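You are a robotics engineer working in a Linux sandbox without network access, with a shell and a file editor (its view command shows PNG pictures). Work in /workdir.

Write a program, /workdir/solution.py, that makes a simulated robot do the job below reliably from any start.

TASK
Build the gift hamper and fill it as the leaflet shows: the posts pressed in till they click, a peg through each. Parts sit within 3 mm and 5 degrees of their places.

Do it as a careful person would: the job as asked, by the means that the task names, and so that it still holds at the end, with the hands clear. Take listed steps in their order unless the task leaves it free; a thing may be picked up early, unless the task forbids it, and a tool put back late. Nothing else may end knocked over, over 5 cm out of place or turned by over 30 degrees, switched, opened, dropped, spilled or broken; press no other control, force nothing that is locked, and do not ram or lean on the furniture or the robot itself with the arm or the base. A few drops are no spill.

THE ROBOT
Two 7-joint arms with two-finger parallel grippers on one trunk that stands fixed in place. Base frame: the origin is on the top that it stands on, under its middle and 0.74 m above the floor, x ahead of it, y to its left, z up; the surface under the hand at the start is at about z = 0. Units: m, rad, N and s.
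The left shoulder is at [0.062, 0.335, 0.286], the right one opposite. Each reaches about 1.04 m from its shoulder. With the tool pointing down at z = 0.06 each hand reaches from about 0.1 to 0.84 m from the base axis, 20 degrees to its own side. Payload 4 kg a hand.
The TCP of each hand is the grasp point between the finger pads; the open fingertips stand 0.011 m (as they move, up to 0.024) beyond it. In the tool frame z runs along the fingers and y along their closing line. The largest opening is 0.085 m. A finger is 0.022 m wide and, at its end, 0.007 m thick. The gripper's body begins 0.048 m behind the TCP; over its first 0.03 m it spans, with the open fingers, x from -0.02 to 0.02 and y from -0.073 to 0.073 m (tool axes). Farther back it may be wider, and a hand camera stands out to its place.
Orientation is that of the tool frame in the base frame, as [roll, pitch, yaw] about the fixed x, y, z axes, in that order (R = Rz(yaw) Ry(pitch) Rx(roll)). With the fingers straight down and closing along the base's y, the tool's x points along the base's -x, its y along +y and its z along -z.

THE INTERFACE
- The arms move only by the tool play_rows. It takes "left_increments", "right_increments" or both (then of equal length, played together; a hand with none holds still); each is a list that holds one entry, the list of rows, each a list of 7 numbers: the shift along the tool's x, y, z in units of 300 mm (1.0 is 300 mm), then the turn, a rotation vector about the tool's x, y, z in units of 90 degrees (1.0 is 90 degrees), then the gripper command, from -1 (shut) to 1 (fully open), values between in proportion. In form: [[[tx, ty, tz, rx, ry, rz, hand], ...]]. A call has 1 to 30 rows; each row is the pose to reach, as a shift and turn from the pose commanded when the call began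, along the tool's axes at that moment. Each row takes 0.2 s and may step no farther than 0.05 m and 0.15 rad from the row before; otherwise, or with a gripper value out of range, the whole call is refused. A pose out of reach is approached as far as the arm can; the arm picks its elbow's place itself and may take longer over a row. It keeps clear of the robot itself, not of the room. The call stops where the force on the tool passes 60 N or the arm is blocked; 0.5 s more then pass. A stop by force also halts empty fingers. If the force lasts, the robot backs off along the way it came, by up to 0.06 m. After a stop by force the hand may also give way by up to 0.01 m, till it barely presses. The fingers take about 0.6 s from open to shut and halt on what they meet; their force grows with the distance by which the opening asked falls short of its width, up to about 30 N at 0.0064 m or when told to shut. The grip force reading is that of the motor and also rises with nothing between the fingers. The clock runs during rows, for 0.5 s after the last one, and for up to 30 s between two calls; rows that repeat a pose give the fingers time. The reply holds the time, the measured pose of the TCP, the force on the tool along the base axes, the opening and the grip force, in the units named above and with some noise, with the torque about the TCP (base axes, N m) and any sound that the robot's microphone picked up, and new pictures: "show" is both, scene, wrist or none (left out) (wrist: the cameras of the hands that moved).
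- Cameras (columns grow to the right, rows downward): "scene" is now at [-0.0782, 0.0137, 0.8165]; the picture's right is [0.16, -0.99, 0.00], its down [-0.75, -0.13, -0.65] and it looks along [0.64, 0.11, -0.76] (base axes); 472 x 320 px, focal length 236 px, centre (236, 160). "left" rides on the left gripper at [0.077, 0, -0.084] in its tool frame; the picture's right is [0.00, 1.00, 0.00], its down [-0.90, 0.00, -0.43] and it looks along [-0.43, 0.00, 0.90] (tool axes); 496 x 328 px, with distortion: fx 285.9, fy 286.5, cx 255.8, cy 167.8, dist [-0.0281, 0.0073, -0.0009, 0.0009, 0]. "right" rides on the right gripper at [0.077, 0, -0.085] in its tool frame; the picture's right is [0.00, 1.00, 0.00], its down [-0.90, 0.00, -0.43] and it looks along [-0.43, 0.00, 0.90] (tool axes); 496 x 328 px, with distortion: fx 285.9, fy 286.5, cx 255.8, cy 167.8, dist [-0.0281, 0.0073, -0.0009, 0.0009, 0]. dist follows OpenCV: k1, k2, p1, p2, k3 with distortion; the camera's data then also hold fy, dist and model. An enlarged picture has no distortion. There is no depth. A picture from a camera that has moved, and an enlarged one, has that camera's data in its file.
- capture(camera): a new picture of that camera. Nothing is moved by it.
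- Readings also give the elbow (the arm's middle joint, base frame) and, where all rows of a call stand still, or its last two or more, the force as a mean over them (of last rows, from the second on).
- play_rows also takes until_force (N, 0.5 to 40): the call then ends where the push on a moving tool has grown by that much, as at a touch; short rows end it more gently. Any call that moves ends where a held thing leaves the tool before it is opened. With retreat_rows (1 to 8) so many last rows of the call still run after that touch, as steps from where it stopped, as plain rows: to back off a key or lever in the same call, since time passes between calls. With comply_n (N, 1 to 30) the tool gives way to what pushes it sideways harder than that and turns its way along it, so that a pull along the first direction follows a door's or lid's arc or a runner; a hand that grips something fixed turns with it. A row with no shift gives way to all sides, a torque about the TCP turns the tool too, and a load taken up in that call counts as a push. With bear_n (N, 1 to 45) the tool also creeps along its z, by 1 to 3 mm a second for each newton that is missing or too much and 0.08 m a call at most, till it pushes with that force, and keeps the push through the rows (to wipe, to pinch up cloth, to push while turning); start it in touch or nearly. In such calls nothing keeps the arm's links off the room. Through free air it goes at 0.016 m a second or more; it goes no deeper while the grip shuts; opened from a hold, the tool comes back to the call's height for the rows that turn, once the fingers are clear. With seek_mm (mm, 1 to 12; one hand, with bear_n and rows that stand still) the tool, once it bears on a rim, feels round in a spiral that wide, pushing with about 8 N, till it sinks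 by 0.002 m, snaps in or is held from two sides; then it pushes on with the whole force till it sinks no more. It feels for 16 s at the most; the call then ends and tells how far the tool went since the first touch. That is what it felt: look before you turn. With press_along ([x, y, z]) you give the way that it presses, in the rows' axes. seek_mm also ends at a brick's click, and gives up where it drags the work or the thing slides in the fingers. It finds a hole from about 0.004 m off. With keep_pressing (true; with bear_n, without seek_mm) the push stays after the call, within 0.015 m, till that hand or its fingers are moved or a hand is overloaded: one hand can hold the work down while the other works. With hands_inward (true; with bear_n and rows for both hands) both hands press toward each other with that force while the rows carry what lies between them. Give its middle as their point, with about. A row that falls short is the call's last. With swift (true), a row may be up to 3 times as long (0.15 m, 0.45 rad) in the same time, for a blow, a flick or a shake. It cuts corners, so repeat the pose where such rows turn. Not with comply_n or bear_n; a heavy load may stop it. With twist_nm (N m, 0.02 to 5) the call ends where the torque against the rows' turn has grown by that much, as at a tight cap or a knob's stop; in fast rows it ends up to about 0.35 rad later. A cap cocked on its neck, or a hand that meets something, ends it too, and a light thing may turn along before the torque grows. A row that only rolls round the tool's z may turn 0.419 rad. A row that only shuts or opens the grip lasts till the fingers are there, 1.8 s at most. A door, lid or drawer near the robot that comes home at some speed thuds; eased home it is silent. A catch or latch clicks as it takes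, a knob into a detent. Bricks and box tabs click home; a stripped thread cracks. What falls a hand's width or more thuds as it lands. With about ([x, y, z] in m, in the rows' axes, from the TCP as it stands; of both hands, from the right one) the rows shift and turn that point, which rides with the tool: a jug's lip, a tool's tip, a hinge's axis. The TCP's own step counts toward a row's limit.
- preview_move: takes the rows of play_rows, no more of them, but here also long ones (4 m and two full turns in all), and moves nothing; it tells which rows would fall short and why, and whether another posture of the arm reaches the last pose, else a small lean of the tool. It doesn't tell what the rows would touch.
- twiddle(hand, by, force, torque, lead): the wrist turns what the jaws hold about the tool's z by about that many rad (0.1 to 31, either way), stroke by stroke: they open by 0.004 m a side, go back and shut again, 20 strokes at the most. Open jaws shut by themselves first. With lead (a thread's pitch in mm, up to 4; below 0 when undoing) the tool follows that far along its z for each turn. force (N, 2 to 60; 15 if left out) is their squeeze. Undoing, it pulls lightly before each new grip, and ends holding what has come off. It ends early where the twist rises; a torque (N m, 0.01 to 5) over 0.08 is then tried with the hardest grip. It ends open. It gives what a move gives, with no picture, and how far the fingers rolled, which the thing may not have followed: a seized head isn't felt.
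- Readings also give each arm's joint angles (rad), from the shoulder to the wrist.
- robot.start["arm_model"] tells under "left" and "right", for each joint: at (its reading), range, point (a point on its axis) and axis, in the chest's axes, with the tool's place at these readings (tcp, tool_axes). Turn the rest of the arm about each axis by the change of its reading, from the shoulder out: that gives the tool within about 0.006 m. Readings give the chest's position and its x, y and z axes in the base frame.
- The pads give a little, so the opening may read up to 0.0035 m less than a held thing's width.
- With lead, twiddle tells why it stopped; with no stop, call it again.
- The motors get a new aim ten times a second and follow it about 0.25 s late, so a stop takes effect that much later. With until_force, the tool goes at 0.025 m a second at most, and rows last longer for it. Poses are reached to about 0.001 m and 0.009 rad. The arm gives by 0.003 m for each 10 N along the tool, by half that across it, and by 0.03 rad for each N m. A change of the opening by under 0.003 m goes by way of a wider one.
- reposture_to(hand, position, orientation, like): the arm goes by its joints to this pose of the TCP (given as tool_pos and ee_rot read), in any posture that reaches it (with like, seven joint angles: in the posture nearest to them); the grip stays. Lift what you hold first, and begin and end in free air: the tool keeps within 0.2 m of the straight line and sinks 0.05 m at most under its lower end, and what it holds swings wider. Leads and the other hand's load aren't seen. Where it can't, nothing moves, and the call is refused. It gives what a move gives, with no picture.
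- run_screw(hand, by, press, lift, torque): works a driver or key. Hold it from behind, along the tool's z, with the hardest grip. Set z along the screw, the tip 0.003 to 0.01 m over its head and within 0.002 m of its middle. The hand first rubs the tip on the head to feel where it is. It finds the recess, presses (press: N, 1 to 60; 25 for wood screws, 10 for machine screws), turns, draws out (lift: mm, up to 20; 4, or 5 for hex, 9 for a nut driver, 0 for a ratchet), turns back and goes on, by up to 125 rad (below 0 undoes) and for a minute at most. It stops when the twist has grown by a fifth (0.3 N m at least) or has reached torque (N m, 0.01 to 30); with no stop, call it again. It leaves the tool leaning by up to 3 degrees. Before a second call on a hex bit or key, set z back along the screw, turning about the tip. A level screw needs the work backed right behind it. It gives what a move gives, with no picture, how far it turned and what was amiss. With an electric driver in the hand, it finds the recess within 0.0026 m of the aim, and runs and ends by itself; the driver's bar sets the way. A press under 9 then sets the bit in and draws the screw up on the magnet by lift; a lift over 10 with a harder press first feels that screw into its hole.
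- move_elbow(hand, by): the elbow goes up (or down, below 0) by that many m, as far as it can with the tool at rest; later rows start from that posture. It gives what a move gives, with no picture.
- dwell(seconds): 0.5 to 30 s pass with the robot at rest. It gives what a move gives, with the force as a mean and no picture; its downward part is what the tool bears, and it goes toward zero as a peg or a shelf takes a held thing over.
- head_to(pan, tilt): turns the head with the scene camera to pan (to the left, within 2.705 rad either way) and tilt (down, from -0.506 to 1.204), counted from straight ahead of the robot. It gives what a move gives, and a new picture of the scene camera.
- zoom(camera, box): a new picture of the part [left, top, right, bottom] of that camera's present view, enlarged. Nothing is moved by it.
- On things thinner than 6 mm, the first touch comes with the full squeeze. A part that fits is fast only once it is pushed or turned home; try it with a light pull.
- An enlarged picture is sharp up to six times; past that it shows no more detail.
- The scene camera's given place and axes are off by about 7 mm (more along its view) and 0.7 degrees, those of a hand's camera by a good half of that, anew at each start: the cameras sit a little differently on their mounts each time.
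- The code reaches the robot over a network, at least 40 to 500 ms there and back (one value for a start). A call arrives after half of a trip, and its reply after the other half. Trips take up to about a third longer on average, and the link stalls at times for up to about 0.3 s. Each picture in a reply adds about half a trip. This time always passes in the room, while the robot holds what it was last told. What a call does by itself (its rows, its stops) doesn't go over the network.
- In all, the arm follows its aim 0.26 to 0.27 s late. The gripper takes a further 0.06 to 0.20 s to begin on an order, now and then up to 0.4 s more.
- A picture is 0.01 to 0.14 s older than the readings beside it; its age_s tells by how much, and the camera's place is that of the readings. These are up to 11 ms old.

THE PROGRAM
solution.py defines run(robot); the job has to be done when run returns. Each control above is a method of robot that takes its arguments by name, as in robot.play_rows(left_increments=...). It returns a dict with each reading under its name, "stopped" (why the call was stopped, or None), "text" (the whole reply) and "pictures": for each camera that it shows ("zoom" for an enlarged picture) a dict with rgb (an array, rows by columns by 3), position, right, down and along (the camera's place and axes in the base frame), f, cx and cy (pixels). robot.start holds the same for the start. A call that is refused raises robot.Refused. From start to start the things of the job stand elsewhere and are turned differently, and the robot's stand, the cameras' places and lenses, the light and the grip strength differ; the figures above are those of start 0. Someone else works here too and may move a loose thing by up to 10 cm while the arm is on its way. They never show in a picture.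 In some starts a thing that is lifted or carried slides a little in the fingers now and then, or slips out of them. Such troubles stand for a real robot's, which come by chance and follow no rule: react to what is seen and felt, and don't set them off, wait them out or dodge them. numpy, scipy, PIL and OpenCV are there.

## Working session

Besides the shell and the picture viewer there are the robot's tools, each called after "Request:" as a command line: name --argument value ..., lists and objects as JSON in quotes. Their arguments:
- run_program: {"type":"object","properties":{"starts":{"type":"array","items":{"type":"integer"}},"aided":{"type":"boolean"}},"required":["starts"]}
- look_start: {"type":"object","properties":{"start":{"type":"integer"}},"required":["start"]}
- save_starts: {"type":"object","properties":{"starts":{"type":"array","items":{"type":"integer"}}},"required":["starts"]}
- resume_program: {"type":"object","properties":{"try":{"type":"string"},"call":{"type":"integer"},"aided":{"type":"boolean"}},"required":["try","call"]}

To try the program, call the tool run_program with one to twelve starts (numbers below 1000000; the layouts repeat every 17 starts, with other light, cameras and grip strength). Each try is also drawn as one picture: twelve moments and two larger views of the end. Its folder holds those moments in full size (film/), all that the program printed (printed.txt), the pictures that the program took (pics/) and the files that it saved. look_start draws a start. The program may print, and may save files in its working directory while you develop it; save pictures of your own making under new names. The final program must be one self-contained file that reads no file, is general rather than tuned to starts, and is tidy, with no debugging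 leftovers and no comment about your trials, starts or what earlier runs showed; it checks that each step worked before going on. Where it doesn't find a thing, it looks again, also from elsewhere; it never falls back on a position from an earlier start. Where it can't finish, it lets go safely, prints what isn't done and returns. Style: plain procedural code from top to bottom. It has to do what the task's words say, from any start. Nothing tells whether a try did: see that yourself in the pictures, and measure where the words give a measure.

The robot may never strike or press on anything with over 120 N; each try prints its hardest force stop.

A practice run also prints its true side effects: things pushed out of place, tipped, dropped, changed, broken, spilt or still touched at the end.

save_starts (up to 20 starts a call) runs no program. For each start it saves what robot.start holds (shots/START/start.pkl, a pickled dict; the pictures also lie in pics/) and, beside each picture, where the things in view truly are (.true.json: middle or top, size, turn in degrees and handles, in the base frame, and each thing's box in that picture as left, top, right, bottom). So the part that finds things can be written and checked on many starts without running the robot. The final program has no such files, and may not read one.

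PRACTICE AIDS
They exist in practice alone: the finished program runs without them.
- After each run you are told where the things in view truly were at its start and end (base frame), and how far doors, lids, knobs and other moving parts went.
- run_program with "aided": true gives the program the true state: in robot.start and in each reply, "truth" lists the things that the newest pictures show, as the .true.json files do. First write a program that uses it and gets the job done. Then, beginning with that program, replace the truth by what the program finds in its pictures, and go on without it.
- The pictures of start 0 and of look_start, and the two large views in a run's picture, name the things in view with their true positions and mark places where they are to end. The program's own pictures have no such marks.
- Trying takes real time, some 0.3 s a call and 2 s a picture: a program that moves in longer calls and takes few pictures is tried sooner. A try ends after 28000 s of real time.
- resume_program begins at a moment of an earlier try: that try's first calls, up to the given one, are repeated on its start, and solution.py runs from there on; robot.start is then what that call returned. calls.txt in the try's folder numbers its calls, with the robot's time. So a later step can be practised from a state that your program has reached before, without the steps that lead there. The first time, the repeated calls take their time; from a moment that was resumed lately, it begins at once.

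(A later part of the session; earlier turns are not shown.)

```bash
cd /workdir && cat src/60_clear.py src/65_plan.py src/68_steps.py src/70_sight.py src/80_handle.py src/90_main.py
```

```text
# ---------------------------------------------------------------- keeping clear

def scenery(*without, kind=None):
    """The kinds and poses of the things whose place is known, but for these and for what is in a hand."""
    without += tuple(STATE[hand]["held"] for hand in HANDS)
    return [(part["kind"], part["pose"]) for part in STATE["parts"] if part["pose"] is not None
            and kind in (None, part["kind"]) and not any(part is other for other in without)]


def tool_boxes(opening):
    body = [block(46, 150, -78, -48), block(180, 130, -160, -75, 24), block(104, 104, -360, -160)]
    return np.r_[finger_boxes(opening), np.array(body) * MM]


def gap(place, boxes, other_place, other_boxes):
    """Two sets of boxes are at least this far apart; it is below zero where they overlap."""
    relative = inverse(other_place) @ place
    own = relative[:3, :3].T
    axes = np.r_[np.eye(3), own, np.cross(np.eye(3)[:, None], own[None]).reshape(9, 3)]
    lengths = norm(axes, 1)
    axes = (axes[lengths > 0.05] / lengths[lengths > 0.05, None]).T
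    distances = np.abs((apply(relative, boxes.mean(1)) @ axes)[:, None] - other_boxes.mean(1) @ axes)
    distances -= (np.ptp(boxes, axis=1) @ np.abs(own @ axes))[:, None] / 2 + np.ptp(other_boxes, axis=1) @ np.abs(axes) / 2
    return distances.max(2).min()


def lowest(place, boxes):
    return (apply(place, boxes.mean(1))[:, 2] - np.ptp(boxes, axis=1) @ np.abs(place[2, :3]) / 2).min()


def clearance(place, boxes, obstacles):
    """The least gap between these boxes and the obstacles, up to 0.05 m."""
    middles, sizes, least = apply(place, boxes.mean(1)), norm(np.ptp(boxes, axis=1), 1) / 2, 0.05
    for kind, other in obstacles:
        near = norm(middles - other[:3, 3], 1) < sizes + norm(SHAPES[kind]["corners"], 1).max() + least
        if near.any():
            least = min(least, gap(place, boxes[near], other, SHAPES[kind]["boxes"]))
    return least


def reachable(hand, target):
    """The joint angles for this pose, if there are any with which the arm's links pass the stands."""
    angles = posture(hand, target)
    if angles is None:
        return None
    shoulder, elbow, wrist = forward(hand, angles)[1][[1, 3, 5]]
    points = np.r_[np.linspace(shoulder, elbow, 22), np.linspace(elbow, wrist, 12)]
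    boxes = SHAPES["stand"]["boxes"]
    for _, stand in scenery(kind="stand"):
        local = apply(inverse(stand), points)[:, None]
        if norm(np.maximum(0, np.maximum(boxes[:, 0] - local, local - boxes[:, 1])), 2).min() < 0.05:
            return None
    return angles


def room(hand, target):
    """The least gap of the hand and its load to anything, and their height over the table."""
    bodies = [(target, tool_boxes(reading(hand, "opening")))] + blockers(hand, target)[1:]
    return min(clearance(*body, scenery()) for body in bodies), min(lowest(*body) for body in bodies)


def lifted(hand, place, height):
    """The pose raised to at least this height, and drawn toward the shoulder as far as the reach needs."""
    if height > place[2, 3]:
        place = raised(place, height - place[2, 3])
    for _ in range(20):
        if reachable(hand, place) is not None or stretch(hand, place) < 0.6:
            break
        inward = (STATE[hand]["points"][1] - apply(place, (0, 0, -WRIST))) * (1, 1, 0)
        place = moved(place, 0.006 * inward / norm(inward))
    return place


def swing(hand, start, end):
    """The rows of a move in which each joint turns evenly, or None."""
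    first, last = posture(hand, start), posture(hand, end)
    if first is None or last is None:
        return None
    trial = [forward(hand, angles)[0] for angles in np.linspace(first, last, 9)]
    steps = np.array([apart(a, b) for a, b in zip(trial, trial[1:])]) / (0.035, 0.11)
    return [forward(hand, angles)[0] for angles in np.linspace(first, last, int(8 * steps.max()) + 2)[1:-1]] + [end]


def route(hand, target):
    """Rows that take the tool to the target over all that is in the way, or None."""
    now = tool(hand)
    for height in np.arange(min(now[2, 3], target[2, 3]), 0.46, 0.025):
        start, end = lifted(hand, now, height), lifted(hand, target, height)
        across = swing(hand, start, end)
        if across is not None and all(np.all(np.array(room(hand, row)) > (0.018, 0.068)) for row in [start] + across):
            down = line(end, target)
            if all(room(hand, row)[0] > 0 for row in down):
                return line(now, start) + across + down
    return None


def travel(robot, hand, target):
    """Takes the tool to a pose in free air, with the other arm out of the way."""
    other = HANDS[1 - HANDS.index(hand)]
    if STATE["working"] == other:
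        STATE["working"] = None
        travel(robot, other, PARKED[other])
    STATE["working"] = hand
    rows = route(hand, target)
    if rows is None:
        raise Setback("no free way was found")
    follow(robot, hand, rows + [target])


PARKED = {"left": pointing_down((0.5, 0.6, 0.34), 0, 0.2), "right": pointing_down((0.5, -0.45, 0.34), 0, 0.2)}


# ---------------------------------------------------------------- choosing a grasp

HOVER = 0.06  # the hand comes and goes straight over this height
LEANS = (0, 0.12, -0.12, 0.25, -0.25, 0.45, -0.45)


def grasps(spots, width, spares, leans=LEANS, yaws=(0, np.pi), strain=4.0, best_lean=0.0):
    """Grasps in a part's frame. A spot is where the fingertips reach to (mm), with what it costs;
    the fingers close across each yaw, lean along it, and come open by each spare width."""
    found = []
    for (x, y, z, cost), yaw, lean, spare in itertools.product(spots, yaws, leans, spares):
        tips = pointing_down(np.array([x, y, z + 11 * abs(np.sin(lean))]) * MM, yaw, lean)
        found.append({"pose": tips @ pose((0, 0, -tip_length(width * MM))), "width": width * MM,
                      "opening": (width + spare) * MM,
                      "cost": cost + strain * abs(lean - best_lean) + 0.5 * (spare < spares[0])})
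    return found


def tray_grasps(height):
    return (grasps([(0, y, height - 20, 0) for y in (-59, 59)], 6, (20, 8), LEANS[:5])
            + grasps([(x, 0, height - 20, 1.5) for x in (-77, 77)], 6, (20, 8), LEANS[:5], (np.pi / 2, -np.pi / 2)))


def post_grasps():
    spots = [(x, 0, 1.2, abs(x - 20) / 40) for x in (-20, 0, 20, 42)]
    leans = (0.8, 0.65, 0.95, 0.5, 1.05, 0.35, 0, -0.35, -0.5)
    face_up = (grasps(spots, 34, (12, 5), leans, (np.pi,), 2.0, 0.8) + grasps(spots, 34, (12, 5), LEANS, (0,), 1.0, 3.0)
               + grasps([(80, 0, 1.2, 2.5)], 22, (12, 5), leans, (np.pi,), 2.0, 0.8))
    return face_up + [{**grasp, "pose": POST_OVER @ grasp["pose"]} for grasp in face_up]


POST_OVER = pose((0, 0, 12 * MM), (np.pi, 0, 0))
HALF_TURNS = [np.eye(4), flat(0, 0, 0, np.pi)]
JAR_TURNS = [flat(0, 0, 0, yaw) for yaw in np.arange(0, 2 * np.pi, np.pi / 8)]
BAR_GRASPS = grasps([(0, 0, 15.5, 0), (-15, 0, 15.5, 1), (15, 0, 15.5, 1)], 43, (14, 5), LEANS[:5], strain=8)
JAR_GRASPS = grasps([(0, 0, 32, 0)], 40, (14, 5), LEANS[:5], (np.pi / 2, -np.pi / 2), 8)
GRASPS = {
    "deep tray": tray_grasps(59),
    "shallow tray": tray_grasps(41),
    "long divider": grasps([(x, 0, 15, abs(x) / 20) for x in (0, -20, 20)], 4, (9,)),
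    "short divider": grasps([(x, 0, 15, 0) for x in (-17, 17)], 4, (9,)),
    "plain divider": grasps([(x, 0, 11, abs(x) / 20) for x in (0, -20, 20)], 4, (9,)),
    "dark jar": JAR_GRASPS,
    "pale jar": JAR_GRASPS,
    "red bar": BAR_GRASPS,
    "green bar": BAR_GRASPS,
    "blue bar": BAR_GRASPS,
    "lid": grasps([(0, 0, 14, 0)], 18, (14,), LEANS[:5], np.arange(4) * np.pi / 2),
    "post": post_grasps(),
    "rail": grasps([(x, 0, 2, abs(x) / 30) for x in (0, -20, 20, -45, 45)], 34, (12, 5)),
    "peg": grasps([(x, 0, 1.2, 0) for x in (-20, 20)], 9, (12, 5)),
}


def turns_of(kind):
    """The ways to turn a part that leave it as it was."""
    return JAR_TURNS if "jar" in kind else [np.eye(4), POST_OVER] if kind == "post" else HALF_TURNS


def effort(hand, target, opening, obstacles):
    """What it costs to bring the tool down to this pose; infinite where that cannot be done."""
    boxes, top = tool_boxes(opening), raised(target, HOVER)
    longest = max(stretch(hand, target), stretch(hand, top))
    if longest > REACH or lowest(target, boxes) < 0.5 * MM:
        return np.inf
    least = min(clearance(raised(target, height), boxes, obstacles) for height in (0, 0.01, 0.03, HOVER))
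    if least < 0.2 * MM:
        return np.inf
    postures = [reachable(hand, place) for place in (target, top)]
    if any(angles is None for angles in postures):
        return np.inf
    return 400 * max(0, 0.003 - least) + 40 * max(0, longest - 0.7) + max(0, abs(postures[0][6]) - 2.2)


def swayed(grasp, sway):
    """The grasp with the hand swung sideways about the lower fingertip."""
    tips = pose((0, np.sign(sway) * grasp["opening"] / 2, tip_length(grasp["width"])))
    return grasp["pose"] @ tips @ pose(turn=(sway, 0, 0)) @ inverse(tips)


def best_pick(hand, kind, place, grasp, others, sways):
    """The cheapest way to take a part with this grasp: its cost, the part's turn and the hand's pose on it."""
    best = np.inf, None, None
    for sway, turn in itertools.product(sways, turns_of(kind)):
        if 15 * abs(sway) < best[0]:
            aim = swayed(grasp, sway)
            cost = 15 * abs(sway) + effort(hand, place @ turn @ aim, grasp["opening"], others + [(kind, place)])
            best = min(best, (cost, turn, aim), key=lambda option: option[0])
    return best


def put_cost(hand, kind, goals, grasp, others):
    """The cost of bringing a part, so held, to each of these poses in turn, and of letting go at the last."""
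    return max(effort(hand, goal @ grasp["pose"], grasp["width"] + RELEASE, others) for goal in goals)


def best_plan(kind, place, goals, others, sways=(0,), limit=np.inf):
    """The cheapest hand and grasp that take a part from its place to the goals, or None."""
    best = None
    for grasp, hand in itertools.product(sorted(GRASPS[kind], key=lambda grasp: grasp["cost"]), HANDS):
        cost = grasp["cost"]
        if cost < limit:
            cost += put_cost(hand, kind, goals, grasp, others)
        if cost < limit:
            pick, turn, aim = best_pick(hand, kind, place, grasp, others, sways)
            if cost + pick < limit:
                limit = cost + pick
                best = {**grasp, "hand": hand, "turn": turn, "aim": aim, "cost": limit}
    return best


def free_spots(kind, place, others):
    """Poses on the table with room round them, the nearest first."""
    spots = [flat(x, y, 0, yaw) for x in (0.5, 0.57, 0.64, 0.71) for y in np.arange(-0.3, 0.6, 0.06)
             for yaw in np.arange(0, 2 * np.pi if kind == "post" else 1 if "jar" in kind else np.pi, np.pi / 2)]
    spots = [spot for spot in spots if clearance(spot, SHAPES[kind]["boxes"], others) > 0.03]
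    return sorted(spots, key=lambda spot: apart(spot, place)[0] + 2 * abs(spot[0, 3] - 0.57))


def best_detour(kind, place, goals, others, limit):
    """A spot on the table from which the part goes to its goals better, and the plan that brings it there."""
    best, sways = (None, None), (0, 0.08, -0.08, 0.16, -0.16, 0.24, -0.24)
    takers = [(grasp["cost"] + cost, hand, grasp, turn, aim) for grasp in GRASPS[kind] for hand in HANDS
              for cost, turn, aim in [best_pick(hand, kind, place, grasp, others, sways)] if cost < limit]
    givers = [(grasp["cost"] + put_cost(hand, kind, goals, grasp, others), hand, grasp)
              for grasp in GRASPS[kind] for hand in HANDS]
    takers, givers = (sorted(options, key=lambda option: option[0])[:12] for options in (takers, givers))
    for spot in free_spots(kind, place, others):
        if not takers or takers[0][0] / 2 + givers[0][0] + 0.2 > limit:
            break
        second = min(cost + best_pick(hand, kind, spot, grasp, others, (0,))[0] if cost < limit else np.inf
                     for cost, hand, grasp in givers)
        for (cost, hand, grasp, turn, aim), spin in itertools.product(takers, turns_of(kind)):
            if cost / 2 + second < limit:
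                cost = (cost + put_cost(hand, kind, [spot @ spin], grasp, others)) / 2 + second
                if cost < limit:
                    limit, best = cost, (spot @ spin, {**grasp, "hand": hand, "turn": turn, "aim": aim, "cost": cost})
    return best


# ---------------------------------------------------------------- the leaflet

RELEASE = 0.004  # the fingers open by this much to let go
RECESS, DEEP_RIM, SHALLOW_RIM, LID_TOP, SHOULDER = 11, 70, 106, 112.5, 156  # heights in the hamper


def step(kind, mate, x, y, z, way, turn=np.eye(4), drop=0.0, along=-UP):
    """A part, what it goes into, its seat in the plinth's frame, how far it slides to get there and
    along what, and how far above the seat it has to be let go."""
    return {"kind": kind, "mate": mate, "seat": flat(x * MM, y * MM, z * MM) @ turn, "way": way * MM,
            "drop": drop * MM, "along": np.array(along, float)}


ACROSS = flat(0, 0, 0, np.pi / 2)
UPRIGHT = pose((6 * MM, 0, 93 * MM), (0, -np.pi / 2, 0))
STEPS = [
    step("deep tray", "plinth", 0, 0, RECESS, 5),
    step("long divider", "deep tray", 0, 0, RECESS + 10, 49),
    step("short divider", "deep tray", 0, 0, RECESS + 10, 49, ACROSS),
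    step("pale jar", "deep tray", -37, 29, RECESS + 10, 49),
    step("dark jar", "deep tray", 37, 29, RECESS + 10, 49),
    step("dark jar", "deep tray", -37, -29, RECESS + 10, 49),
    step("pale jar", "deep tray", 37, -29, RECESS + 10, 49),
    step("shallow tray", "deep tray", 0, 0, DEEP_RIM - 5, 5),
    step("plain divider", "shallow tray", -25.3, 0, DEEP_RIM + 5, 31, ACROSS),
    step("plain divider", "shallow tray", 25.3, 0, DEEP_RIM + 5, 31, ACROSS),
    step("red bar", "shallow tray", -50.7, 0, DEEP_RIM + 5, 31, ACROSS, drop=16.5),
    step("green bar", "shallow tray", 0, 0, DEEP_RIM + 5, 31, ACROSS, drop=10.5),
    step("blue bar", "shallow tray", 50.7, 0, DEEP_RIM + 5, 31, ACROSS, drop=16.5),
    step("lid", "shallow tray", 0, 0, SHALLOW_RIM - 5, 5),
    step("post", "plinth", -POST_X, 0, 4, 12, UPRIGHT),
    step("post", "plinth", POST_X, 0, 4, 12, UPRIGHT),
    step("rail", "post", 0, 0, SHOULDER, 34),
    step("peg", "post", -POST_X, 0, SHOULDER + 14, 31, along=(1, 0, 0)),
    step("peg", "post", POST_X, 0, SHOULDER + 14, 31, along=(-1, 0, 0)),
]


# ---------------------------------------------------------------- keeping track of the parts

LARGE = ("plinth", "deep tray", "shallow tray", "lid", "rack", "rail", "post", "red bar", "green bar", "blue bar")
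SMALL = ("dark jar", "pale jar", "peg")
OUTSIDE = ("plinth", "deep tray", "shallow tray", "lid", "post", "rail")  # what shows of the hamper
LOOKOUTS = (("left", 0.26), ("left", 0.52), ("right", 0.0), ("right", -0.28))


def lookout(y):
    return pointing_down((0.58, y, 0.34), 0, 0.38)


def first_survey(robot):
    """Looks the table over, finds the parts, and finds how the cameras sit on the hands."""
    find_stands(as_view("scene", robot.start["pictures"]["scene"]))
    views = []
    for hand, ys in (("left", (0.26, 0.52)), ("right", (0.0, -0.28))):
        repose(robot, hand, lookout(ys[1] if hand == "left" else ys[0]))
    for hand, y in (("left", 0.52), ("right", 0.0), ("right", -0.28), ("left", 0.26)):
        follow(robot, hand, line(tool(hand), lookout(y)) + [lookout(y)])
        views.append(look(robot, hand))
    for view in views[:2]:
        read_mat(view)
        seat_camera(view)
    detect(views, LARGE)
    found = [part for part in STATE["parts"] if part["pose"] is not None and part["kind"] in LARGE]
    for part, place in zip(found, fit_mounts([(part["kind"], part["pose"]) for part in found], views)):
        part["pose"] = place
    detect(views, SMALL)
    detect_dividers(views)
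    STATE["working"] = "left"


def survey(robot):
    """Looks the table over again for the parts that are missing."""
    views = []
    for hand, y in LOOKOUTS:
        travel(robot, hand, lookout(y))
        set_opening(robot, hand, FULL_OPENING)
        views.append(look(robot, hand))
    detect(views, LARGE)
    detect(views, SMALL)
    detect_dividers(views)


def seen_well(kind, place, support, view, others):
    return support > 0.4 and colour_match(kind, place, view, others) > 0.4


def sight(robot, hand, part, spread):
    """Measures a loose part anew; it counts as missing if it is not there."""
    kind, others = part["kind"], scenery(part)
    view = look(robot, hand, (kind, part["pose"]))
    place, support = fit(kind, part["pose"], [view], level(spread, 10 * spread), others)
    if not seen_well(kind, place, support, view, others):
        part["pose"] = None
        raise Setback(f"the {kind} is not where it was")
    part["pose"] = place


def sight_load(view, slack):
    """Measures how the part lies in the fingers; it may have slid between the pads by the slack."""
    hand = view["camera"]
    kind, bare = STATE[hand]["held"]["kind"], {**view, "blockers": view["blockers"][:1]}
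    pads = view["tool"] @ pose((0, 0, tip_length(reading(hand, "opening")) - 0.007))
    spread = (slack, 0.0004, slack, 0.002 + 4 * slack, 15 * slack, 0.002 + 3 * slack)
    place, support = fit(kind, view["tool"] @ STATE[hand]["in hand"], [bare], spread, (), pads)
    if not seen_well(kind, place, support, bare, []):
        raise Setback(f"the {kind} is not in the hand")
    STATE[hand]["in hand"] = inverse(view["tool"]) @ place
    view["blockers"] = blockers(hand, view["tool"])


def built(*kinds):
    return [part for part in STATE["parts"] if part["built"] and (part["kind"] in kinds or not kinds)]


def put_hamper(place):
    for part in built():
        part["pose"] = place @ part["seat"]


def add_to_hamper(part, seat):
    """Notes the part as built in, and draws the hamper's shape anew."""
    part.update(built=True, seat=seat)
    put_hamper(built("plinth")[0]["pose"])
    pieces = [(SHAPES[piece["kind"]], piece["seat"]) for piece in built(*OUTSIDE)]
    boxes = np.concatenate([np.sort(apply(at, model["boxes"]), 1) for model, at in pieces])
    SHAPES["hamper"] = {"boxes": boxes, "corners": corners(boxes.min((0, 1)), boxes.max((0, 1))),
                        "points": np.concatenate([apply(at, model["points"]) for model, at in pieces]),
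                        **{key: np.concatenate([model[key] @ at[:3, :3].T for model, at in pieces])
                           for key in ("tangents", "outward")}}


def hamper():
    return built("plinth")[0]["pose"]


def sight_hamper(views, spread):
    """Measures the hamper anew as a whole."""
    place = flat(*hamper()[:2, 3], 0, yaw_of(hamper()))
    place, support = fit("hamper", place, views, (spread, spread, 0.0008, 0.002, 0.002, 6 * spread),
                         scenery(*built(*OUTSIDE)))
    if support < 0.35:
        raise Setback("the hamper is not where it was")
    put_hamper(place)


def sight_seat(views, job):
    """Where the step's part has to go, by the very parts that it goes into."""
    mates = built(job["mate"])
    if job["kind"] == "peg":
        mates = [min(mates, key=lambda mate: apart(mate["seat"], job["seat"])[0])]
    seats = []
    for mate in mates:
        spread = (0.0007, 0.0007, 0.0004, 0.001, 0.001, 0.005)
        place = fit(mate["kind"], mate["pose"], views, spread, scenery(mate))[0]
        seats.append(place @ inverse(mate["seat"]))
    if len(seats) == 2:
        first, second = (apply(seat, mate["seat"][:3, 3] + 0.085 * UP) for seat, mate in zip(seats, mates))
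        way = (second - first) * np.sign((second - first) @ hamper()[:3, 0])
        return flat(*(first + second)[:2] / 2, (hamper() @ job["seat"])[2, 3], np.arctan2(way[1], way[0]))
    return seats[0] @ job["seat"]


# ---------------------------------------------------------------- taking and seating

def load_pose(hand):
    return tool(hand) @ STATE[hand]["in hand"]


def shift_to(robot, hand, target):
    follow(robot, hand, line(tool(hand), target, 0.015) + [target])


def line_up(robot, hand, target, points, tolerance):
    """Moves to the target till these points of the tool's frame are within the tolerance of their places."""
    for attempt in range(10):
        shift_to(robot, hand, target)
        miss = norm((apply(tool(hand), points) - apply(target, points))[:, :2], 1).max()
        if miss < tolerance * (1 + attempt / 6):
            break


def feel(robot, hand, shift, force, step=0.002):
    """Moves by the shift, gently, till it meets this force; tells whether it did."""
    rows = line(tool(hand), moved(tool(hand), shift), max(step, norm(shift) / 28))
    return bool(play(robot, hand, rows, until_force=force)["stopped"])


def take(robot, part, plan):
    """Grips the part, lifts it and measures it in the hand."""
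    hand, kind = plan["hand"], part["kind"]
    part["pose"] = part["pose"] @ plan["turn"]
    set_opening(robot, hand, plan["opening"])
    travel(robot, hand, raised(part["pose"] @ plan["aim"], HOVER))
    sight(robot, hand, part, 0.004)
    tips = apply(part["pose"] @ plan["aim"], (0, 0, tip_length(plan["width"])))
    depth = min(0.03, apply(part["pose"], SHAPES[kind]["corners"])[:, 2].max() - tips[2] + 0.011)
    shift_to(robot, hand, raised(part["pose"] @ plan["aim"], depth))
    sight(robot, hand, part, 0.0015)
    aim = part["pose"] @ plan["aim"]
    line_up(robot, hand, raised(aim, depth), [(0, 0, 0.02), (0.04, 0, 0.02)], 0.0006)
    if feel(robot, hand, (aim - tool(hand))[2, 3] * UP, 5, 0.003):
        if (tool(hand) - aim)[2, 3] > 0.003:
            raise Setback(f"the fingers met something over the {kind}")
        shift_to(robot, hand, raised(tool(hand), 0.0008))
    set_opening(robot, hand, 0.0)
    if not -0.005 < reading(hand, "opening") - plan["width"] < 0.004:
        raise Setback(f"the fingers did not close on the {kind}")
    in_hand = inverse(plan["pose"])
    in_hand[[0, 2], 3] += (inverse(tool(hand)) @ aim)[[0, 2], 3]
    STATE[hand].update({"held": part, "in hand": in_hand, "width": plan["width"]})
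    follow(robot, hand, line(tool(hand), raised(tool(hand), 0.02), 0.007) + line(
        raised(tool(hand), 0.02), raised(aim, HOVER), 0.015) + [raised(aim, HOVER)])
    sight_load(look(robot, hand), 0.0015)


def let_go(robot, hand):
    """Opens the fingers a little and draws the hand up and away."""
    part, place = STATE[hand]["held"], load_pose(hand)
    set_opening(robot, hand, STATE[hand]["width"] + RELEASE)
    part["pose"], STATE[hand]["held"] = place, None
    top = lifted(hand, tool(hand), tool(hand)[2, 3] + HOVER)
    follow(robot, hand, line(tool(hand), raised(tool(hand), 0.02), 0.01) + line(raised(tool(hand), 0.02), top, 0.02))


def set_down(robot, hand, spot):
    """Puts the held part down on the table."""
    part, target = STATE[hand]["held"], spot @ inverse(STATE[hand]["in hand"])
    travel(robot, hand, raised(target, 0.04))
    sight_load(look(robot, hand), 0.003)
    target = spot @ inverse(STATE[hand]["in hand"])
    shift_to(robot, hand, raised(target, 0.006))
    feel(robot, hand, -0.008 * UP, 3, 0.0015)
    let_go(robot, hand)
    part["pose"] = spot


def press(robot, hand, way, force, rows=3, **options):
    along = (tool(hand)[:3, :3].T @ way).tolist()
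    return play(robot, hand, [tool(hand)] * rows, bear_n=force, press_along=along, **options)


def seat_part(robot, hand, job):
    """Brings the held part into its seat."""
    kind = job["kind"]
    way = hamper()[:3, :3] @ job["along"]
    before = pose(-way * (job["way"] + 0.002))
    travel(robot, hand, raised(before @ hamper() @ job["seat"] @ inverse(STATE[hand]["in hand"]), 0.035))
    views = [look(robot, hand)]
    sight_load(views[0], 0.003)
    sight_hamper(views, 0.004)
    shift_to(robot, hand, raised(before @ hamper() @ job["seat"] @ inverse(STATE[hand]["in hand"]), 0.003))
    views.append(look(robot, hand))
    sight_load(views[1], 0.0007)
    sight_hamper(views, 0.001)
    seat = sight_seat(views, job)
    points = apply(STATE[hand]["in hand"], SHAPES[kind]["corners"])
    line_up(robot, hand, before @ seat @ inverse(STATE[hand]["in hand"]), points, 0.0003)

    def left():
        return (seat - load_pose(hand))[:3, 3] @ way - job["drop"]

    if not feel(robot, hand, way * min(0.006, left() + 0.001), 3, 0.001) and left() > 0:
        feel(robot, hand, way * (left() + (0 if job["drop"] else 0.0015)), 4, 0.002)
    if left() > 0.0015:
        press(robot, hand, way, 8, seek_mm=2)
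    if left() > 0.0015:
        raise Setback(f"the {kind} did not go in")
    part = STATE[hand]["held"]
    let_go(robot, hand)
    part["pose"] = seat


def check_seated(robot, hand, part, job):
    """Looks whether the part sits in its place."""
    view = look(robot, hand)
    sight_hamper([view], 0.001)
    seat = hamper() @ job["seat"]
    place, support = fit(part["kind"], seat, [view], (0.0015, 0.0015, 0.001, 0.01, 0.01, 0.015), scenery(part))
    return place, support, inverse(seat) @ place


# ---------------------------------------------------------------- the job

def goals_of(job):
    """The poses through which the part is led at the end, in the base frame."""
    seat, way = raised(hamper() @ job["seat"], job["drop"]), hamper()[:3, :3] @ job["along"]
    return [seat] if job["along"][2] else [moved(seat, -way * part * job["way"]) for part in (1, 0.5, 0)]


def do_step(robot, job):
    kind = job["kind"]
    loose = [part for part in STATE["parts"] if part["kind"] == kind and not part["built"] and part["pose"] is not None]
    part = min(loose, key=lambda part: part["pose"][0, 3])
    sways = (0, 0.04, -0.04, 0.08, -0.08) if "divider" in kind else (0,)
    plan = best_plan(kind, part["pose"], goals_of(job), scenery(part), sways)
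    if (plan is None or plan["cost"] > 2) and "divider" not in kind:
        spot, first = best_detour(kind, part["pose"], goals_of(job), scenery(part), plan["cost"] - 1 if plan else 20)
        if first:
            take(robot, part, first)
            set_down(robot, first["hand"], spot)
            plan = best_plan(kind, part["pose"], goals_of(job), scenery(part))
    take(robot, part, plan)
    seat_part(robot, plan["hand"], job)
    check_seated(robot, plan["hand"], part, job)
    add_to_hamper(part, job["seat"])


def begin(robot):
    read_arms(robot.start)
    take_reply(robot.start)
    read_cameras(robot.start)
    STATE["parts"] = [{"kind": kind, "pose": None, "built": False}
                      for kind in ["plinth", "rack"] + [job["kind"] for job in STEPS]]
    first_survey(robot)
    plinth = STATE["parts"][0]
    if plinth["pose"][:2, 0] @ (-1, 1) < 0:
        plinth["pose"] = plinth["pose"] @ HALF_TURNS[1]
    add_to_hamper(plinth, np.eye(4))


def run(robot):
    begin(robot)
    for job in STEPS:
        do_step(robot, job)
```

```bash
cd /workdir && cat dev/tail.py dev/off.py dev/t9.py; ls runs runs/011_start0; wc runs/011_start0/log.txt
```

```text
# ================= development instrumentation
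import pickle, traceback, time as _time
np.set_printoptions(suppress=True, linewidth=220)
_LOG = open("log.txt", "w"); _FITS = []; _N = [0]; _VIEWS = {}; _SNAP = {}
def L(*a): print(*a, file=_LOG, flush=True)
def V6(d): return f"{(d[:3,3]*1000).round(2)} {(turn_of(d)*1000).round(1)}"
class _Proxy:
    def __init__(s, r): s.r = r; s.start = r.start; s.Refused = r.Refused
    def __getattr__(s, name):
        def f(**k):
            h = k.get("hand") or k.get("camera") or ("left" if "left_increments" in k else "right")
            try: r = getattr(s.r, name)(**k)
            except s.r.Refused as e:
                L("   REFUSED", name, e); raise
            _N[0] += 1
            if name in ("zoom", "capture"): L(f"   #{_N[0]} {name} {h} {k.get('box')}"); return r
            rows = k.get(h + "_increments", [[]])[0]
            extra = [l for l in r["text"].split("\n") if l and not l.startswith(("left_", "right_", "chest", "head", "time"))]
            opts = {a: (np.round(b, 2).tolist()) for a, b in k.items() if "incre" not in a and a not in ("hand", "like", "position", "orientation", "show")}
            if h in HANDS:
              L(f"   #{_N[0]} t={r['time']:.0f} {h[0]} n={len(rows)}", opts or "", (np.array(r[h+'_tool_pos'])*1000).round(1), "F", r[h+"_force"], "T", r[h+"_ft_torque"], f"o={r[h+'_opening']*1000:.1f}/{r[h+'_grasp_force']:.0f} j3={r[h+'_joint angles'][2]:.2f}", *extra)
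            return r
        return f
_look = look
def look(robot, hand, *things):
    v = _look(robot, hand, *things); v["n"] = _N[0]
    _VIEWS[v["n"]] = {k: (x.astype(np.uint8) if k == "image" else x) for k, x in v.items()}
    return v
_fit = fit; _QUIET = [0]
def fit(kind, place, views, spread, others=(), frame=None):
    p, su = _fit(kind, place, views, spread, others, frame)
    if not _QUIET[0] and "n" in views[0]:
        cm = colour_match(kind, p, views[0], list(others)) if "skin" in SHAPES[kind] else 1
        L(f"  fit[{len(_FITS)}] {kind} v{[v['n'] for v in views]} su={su:.2f} col={cm:.2f} d={V6(inverse(place) @ p)} at {(p[:3,3]*1000).round(1)}")
        _FITS.append(dict(kind=kind, start=place, pose=p, views=[v["n"] for v in views], blockers=[v["blockers"] for v in views], others=list(others), spread=spread, frame=frame, shape=SHAPES[kind] if kind == "hamper" else None))
    return p, su
def _quiet(f):
    def g(*a, **k):
        _QUIET[0] += 1
        try: return f(*a, **k)
        finally: _QUIET[0] -= 1
    return g
detect, detect_dividers, fit_mounts, seat_camera = map(_quiet, (detect, detect_dividers, fit_mounts, seat_camera))
def _traced(f):
    def g(*a, **k):
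        L(" >", f.__name__, *[x["kind"] for x in a if isinstance(x, dict) and "kind" in x],
          *[f"{x['hand']} cost={x['cost']:.1f} open={x['opening']*1000:.0f} grasp={V6(x['pose'])}" for x in a if isinstance(x, dict) and "aim" in x])
        try: return f(*a, **k)
        except Setback as e:
            L(" ! SETBACK in", f.__name__, e); raise
    return g
for _n in ("take", "seat_part", "set_down", "let_go", "check_seated", "survey", "click_post", "recover", "feel_in"):
    if _n in globals(): globals()[_n] = _traced(globals()[_n])
_line_up = line_up
def line_up(robot, hand, target, points, tolerance):
    _line_up(robot, hand, target, points, tolerance)
    L("  lined up", V6(inverse(target) @ tool(hand)))
_do_step = do_step
def do_step(robot, job):
    n = [j is job for j in ALL_STEPS].index(True)
    L(f"STEP {n} {job['kind']} call {_N[0]} cpu {_time.process_time():.0f}")
    _SNAP.setdefault(n, (_N[0], pickle.dumps({k: v for k, v in STATE.items() if k != "reply"})))
    return _do_step(robot, job)
ALL_STEPS = list(STEPS)
_run = run
def run(robot):
    robot = _Proxy(robot)
    try:
        dev_run(robot) if "dev_run" in globals() else _run(robot)
    except Exception:
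        L(traceback.format_exc()); print(traceback.format_exc()[-300:])
    L("END call", _N[0], "cpu", _time.process_time())
    pickle.dump(dict(fits=_FITS, views=_VIEWS, snap=_SNAP, state={k: v for k, v in STATE.items() if k != "reply"}), open("log.pkl", "wb"))
import pickle,glob,sys,time
for f in sorted(glob.glob('/workdir/src/*.py')): exec(compile(open(f).read(),f,'exec'))
np.set_printoptions(suppress=True,linewidth=200)
NAMES={'hamper plinth':'plinth','deep hamper tray':'deep tray','shallow hamper tray':'shallow tray','long notched divider':'long divider','short notched divider':'short divider','plain divider':'plain divider','small dark honey jar':'dark jar','small pale honey jar':'pale jar','red tea bar':'red bar','green tea bar':'green bar','blue tea bar':'blue bar','hamper lid':'lid','bamboo peg':'peg','hamper handle rail':'rail'}
def truepose(t):
    k=NAMES.get(t['name'],t['name'])
    return k,flat(t['centre'][0],t['centre'][1],t['foot_top_z'][0],np.radians(t['yaw']+(90 if 'bar' in k else 0)))
def oldview(h,pic):
    v=as_view(h,pic)
    if 'dist' in pic:
        lens,plain=(np.array([[pic["f"],0,v['middle'][0]],[0,f,v['middle'][1]],[0,0,1]]) for f in (pic["fy"],pic["f"]))
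        v['image']=cv2.undistort(v['image'],lens,np.array(pic["dist"]),None,plain)
    v['blockers']=blockers(h,v['tool']);return v
def load(s,run='010'):
    D=pickle.load(open(f'/workdir/runs/{run}_start{s}/log.pkl','rb'))
    read_arms(D['start']);take_reply(D['start']);read_cameras(D['start']);STATE['start']=D['start']
    for l in D['log']: l['view']=oldview(l['h'],l['pic'])
    return D['log'],[truepose(t) for t in D['truth']]
def overlay(view,parts,k=2,others=(),col=(255,0,255)):
    im=cv2.resize(np.clip(view['image'],0,255).astype(np.uint8)[...,::-1],None,fx=k,fy=k,interpolation=cv2.INTER_CUBIC)
    for i,(kind,p) in enumerate(parts):
        s=edge_samples(kind,p,view,list(others)+[q for j,q in enumerate(parts) if j!=i])
        for u in s['at']: cv2.circle(im,tuple(np.rint(((u+0.5)*k-0.5)*16).astype(int).tolist()),8,col,-1,cv2.LINE_AA,4)
    return im
exec(open('dev/off.py').read())
def desc(pl,place):
    t=place@pl['turn']@pl['aim'];g=pl['pose']
    return f"{pl['hand'][0]}{pl['cost']:.1f}/t{np.degrees(np.arccos(min(1,-t[2,2]))):.0f}"
for s in map(int,sys.argv[1:]):
    STATE.update(pickle.load(open(f'dev/state{s}.pkl','rb')));t0=time.time();print('start',s,end=': ')
    pl=[p for p in STATE['parts'] if p['kind']=='plinth'][0]
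    if np.cos(yaw_of(pl['pose'])-2.36)<0: pl['pose']=pl['pose']@HALF_TURNS[1]
    for st in STEPS:
        k=st['kind'];seat=raised(pl['pose']@st['seat'],st['drop']);al=pl['pose'][:3,:3]@st['along']
        goals=[moved(seat,-al*d) for d in (st['way'],st['way']/2,0)] if k=='peg' else [seat]
        part=min([p for p in STATE['parts'] if p['kind']==k and not p['built']],key=lambda p:p['pose'][0,3])
        oth=scenery(part)
        plan=best_plan(k,part['pose'],goals,oth,(0,.04,-.04,.08,-.08) if 'divider' in k else (0,))
        txt=desc(plan,part['pose']) if plan else 'NONE'
        if (plan is None or plan['cost']>2) and 'divider' not in k:
            spot,first=best_detour(k,part['pose'],goals,oth,plan['cost']-1 if plan else 20)
            if first:
                txt+='>'+desc(first,part['pose']);plan=best_plan(k,spot,goals,oth);txt+='+'+desc(plan,spot)
        print(k[:5],txt,end='; ',flush=True)
        part['pose']=pl['pose']@st['seat'];part['built']=True
    print('time',round(time.time()-t0))
runs:
002_start1
003_start0
004_start0
005_start0
005_start1
005_start2
005_start20
006_start0
006_start22
007_start0
008_start0
009_start0
010_start0
010_start1
010_start11
010_start13
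010_start14
010_start2
010_start4
010_start7
010_start8
010_start9
011_start0

runs/011_start0:
calls.txt
film
film.png
log.pkl
log.txt
pics
printed.txt
solution.py
  190  3838 21711 runs/011_start0/log.txt
```

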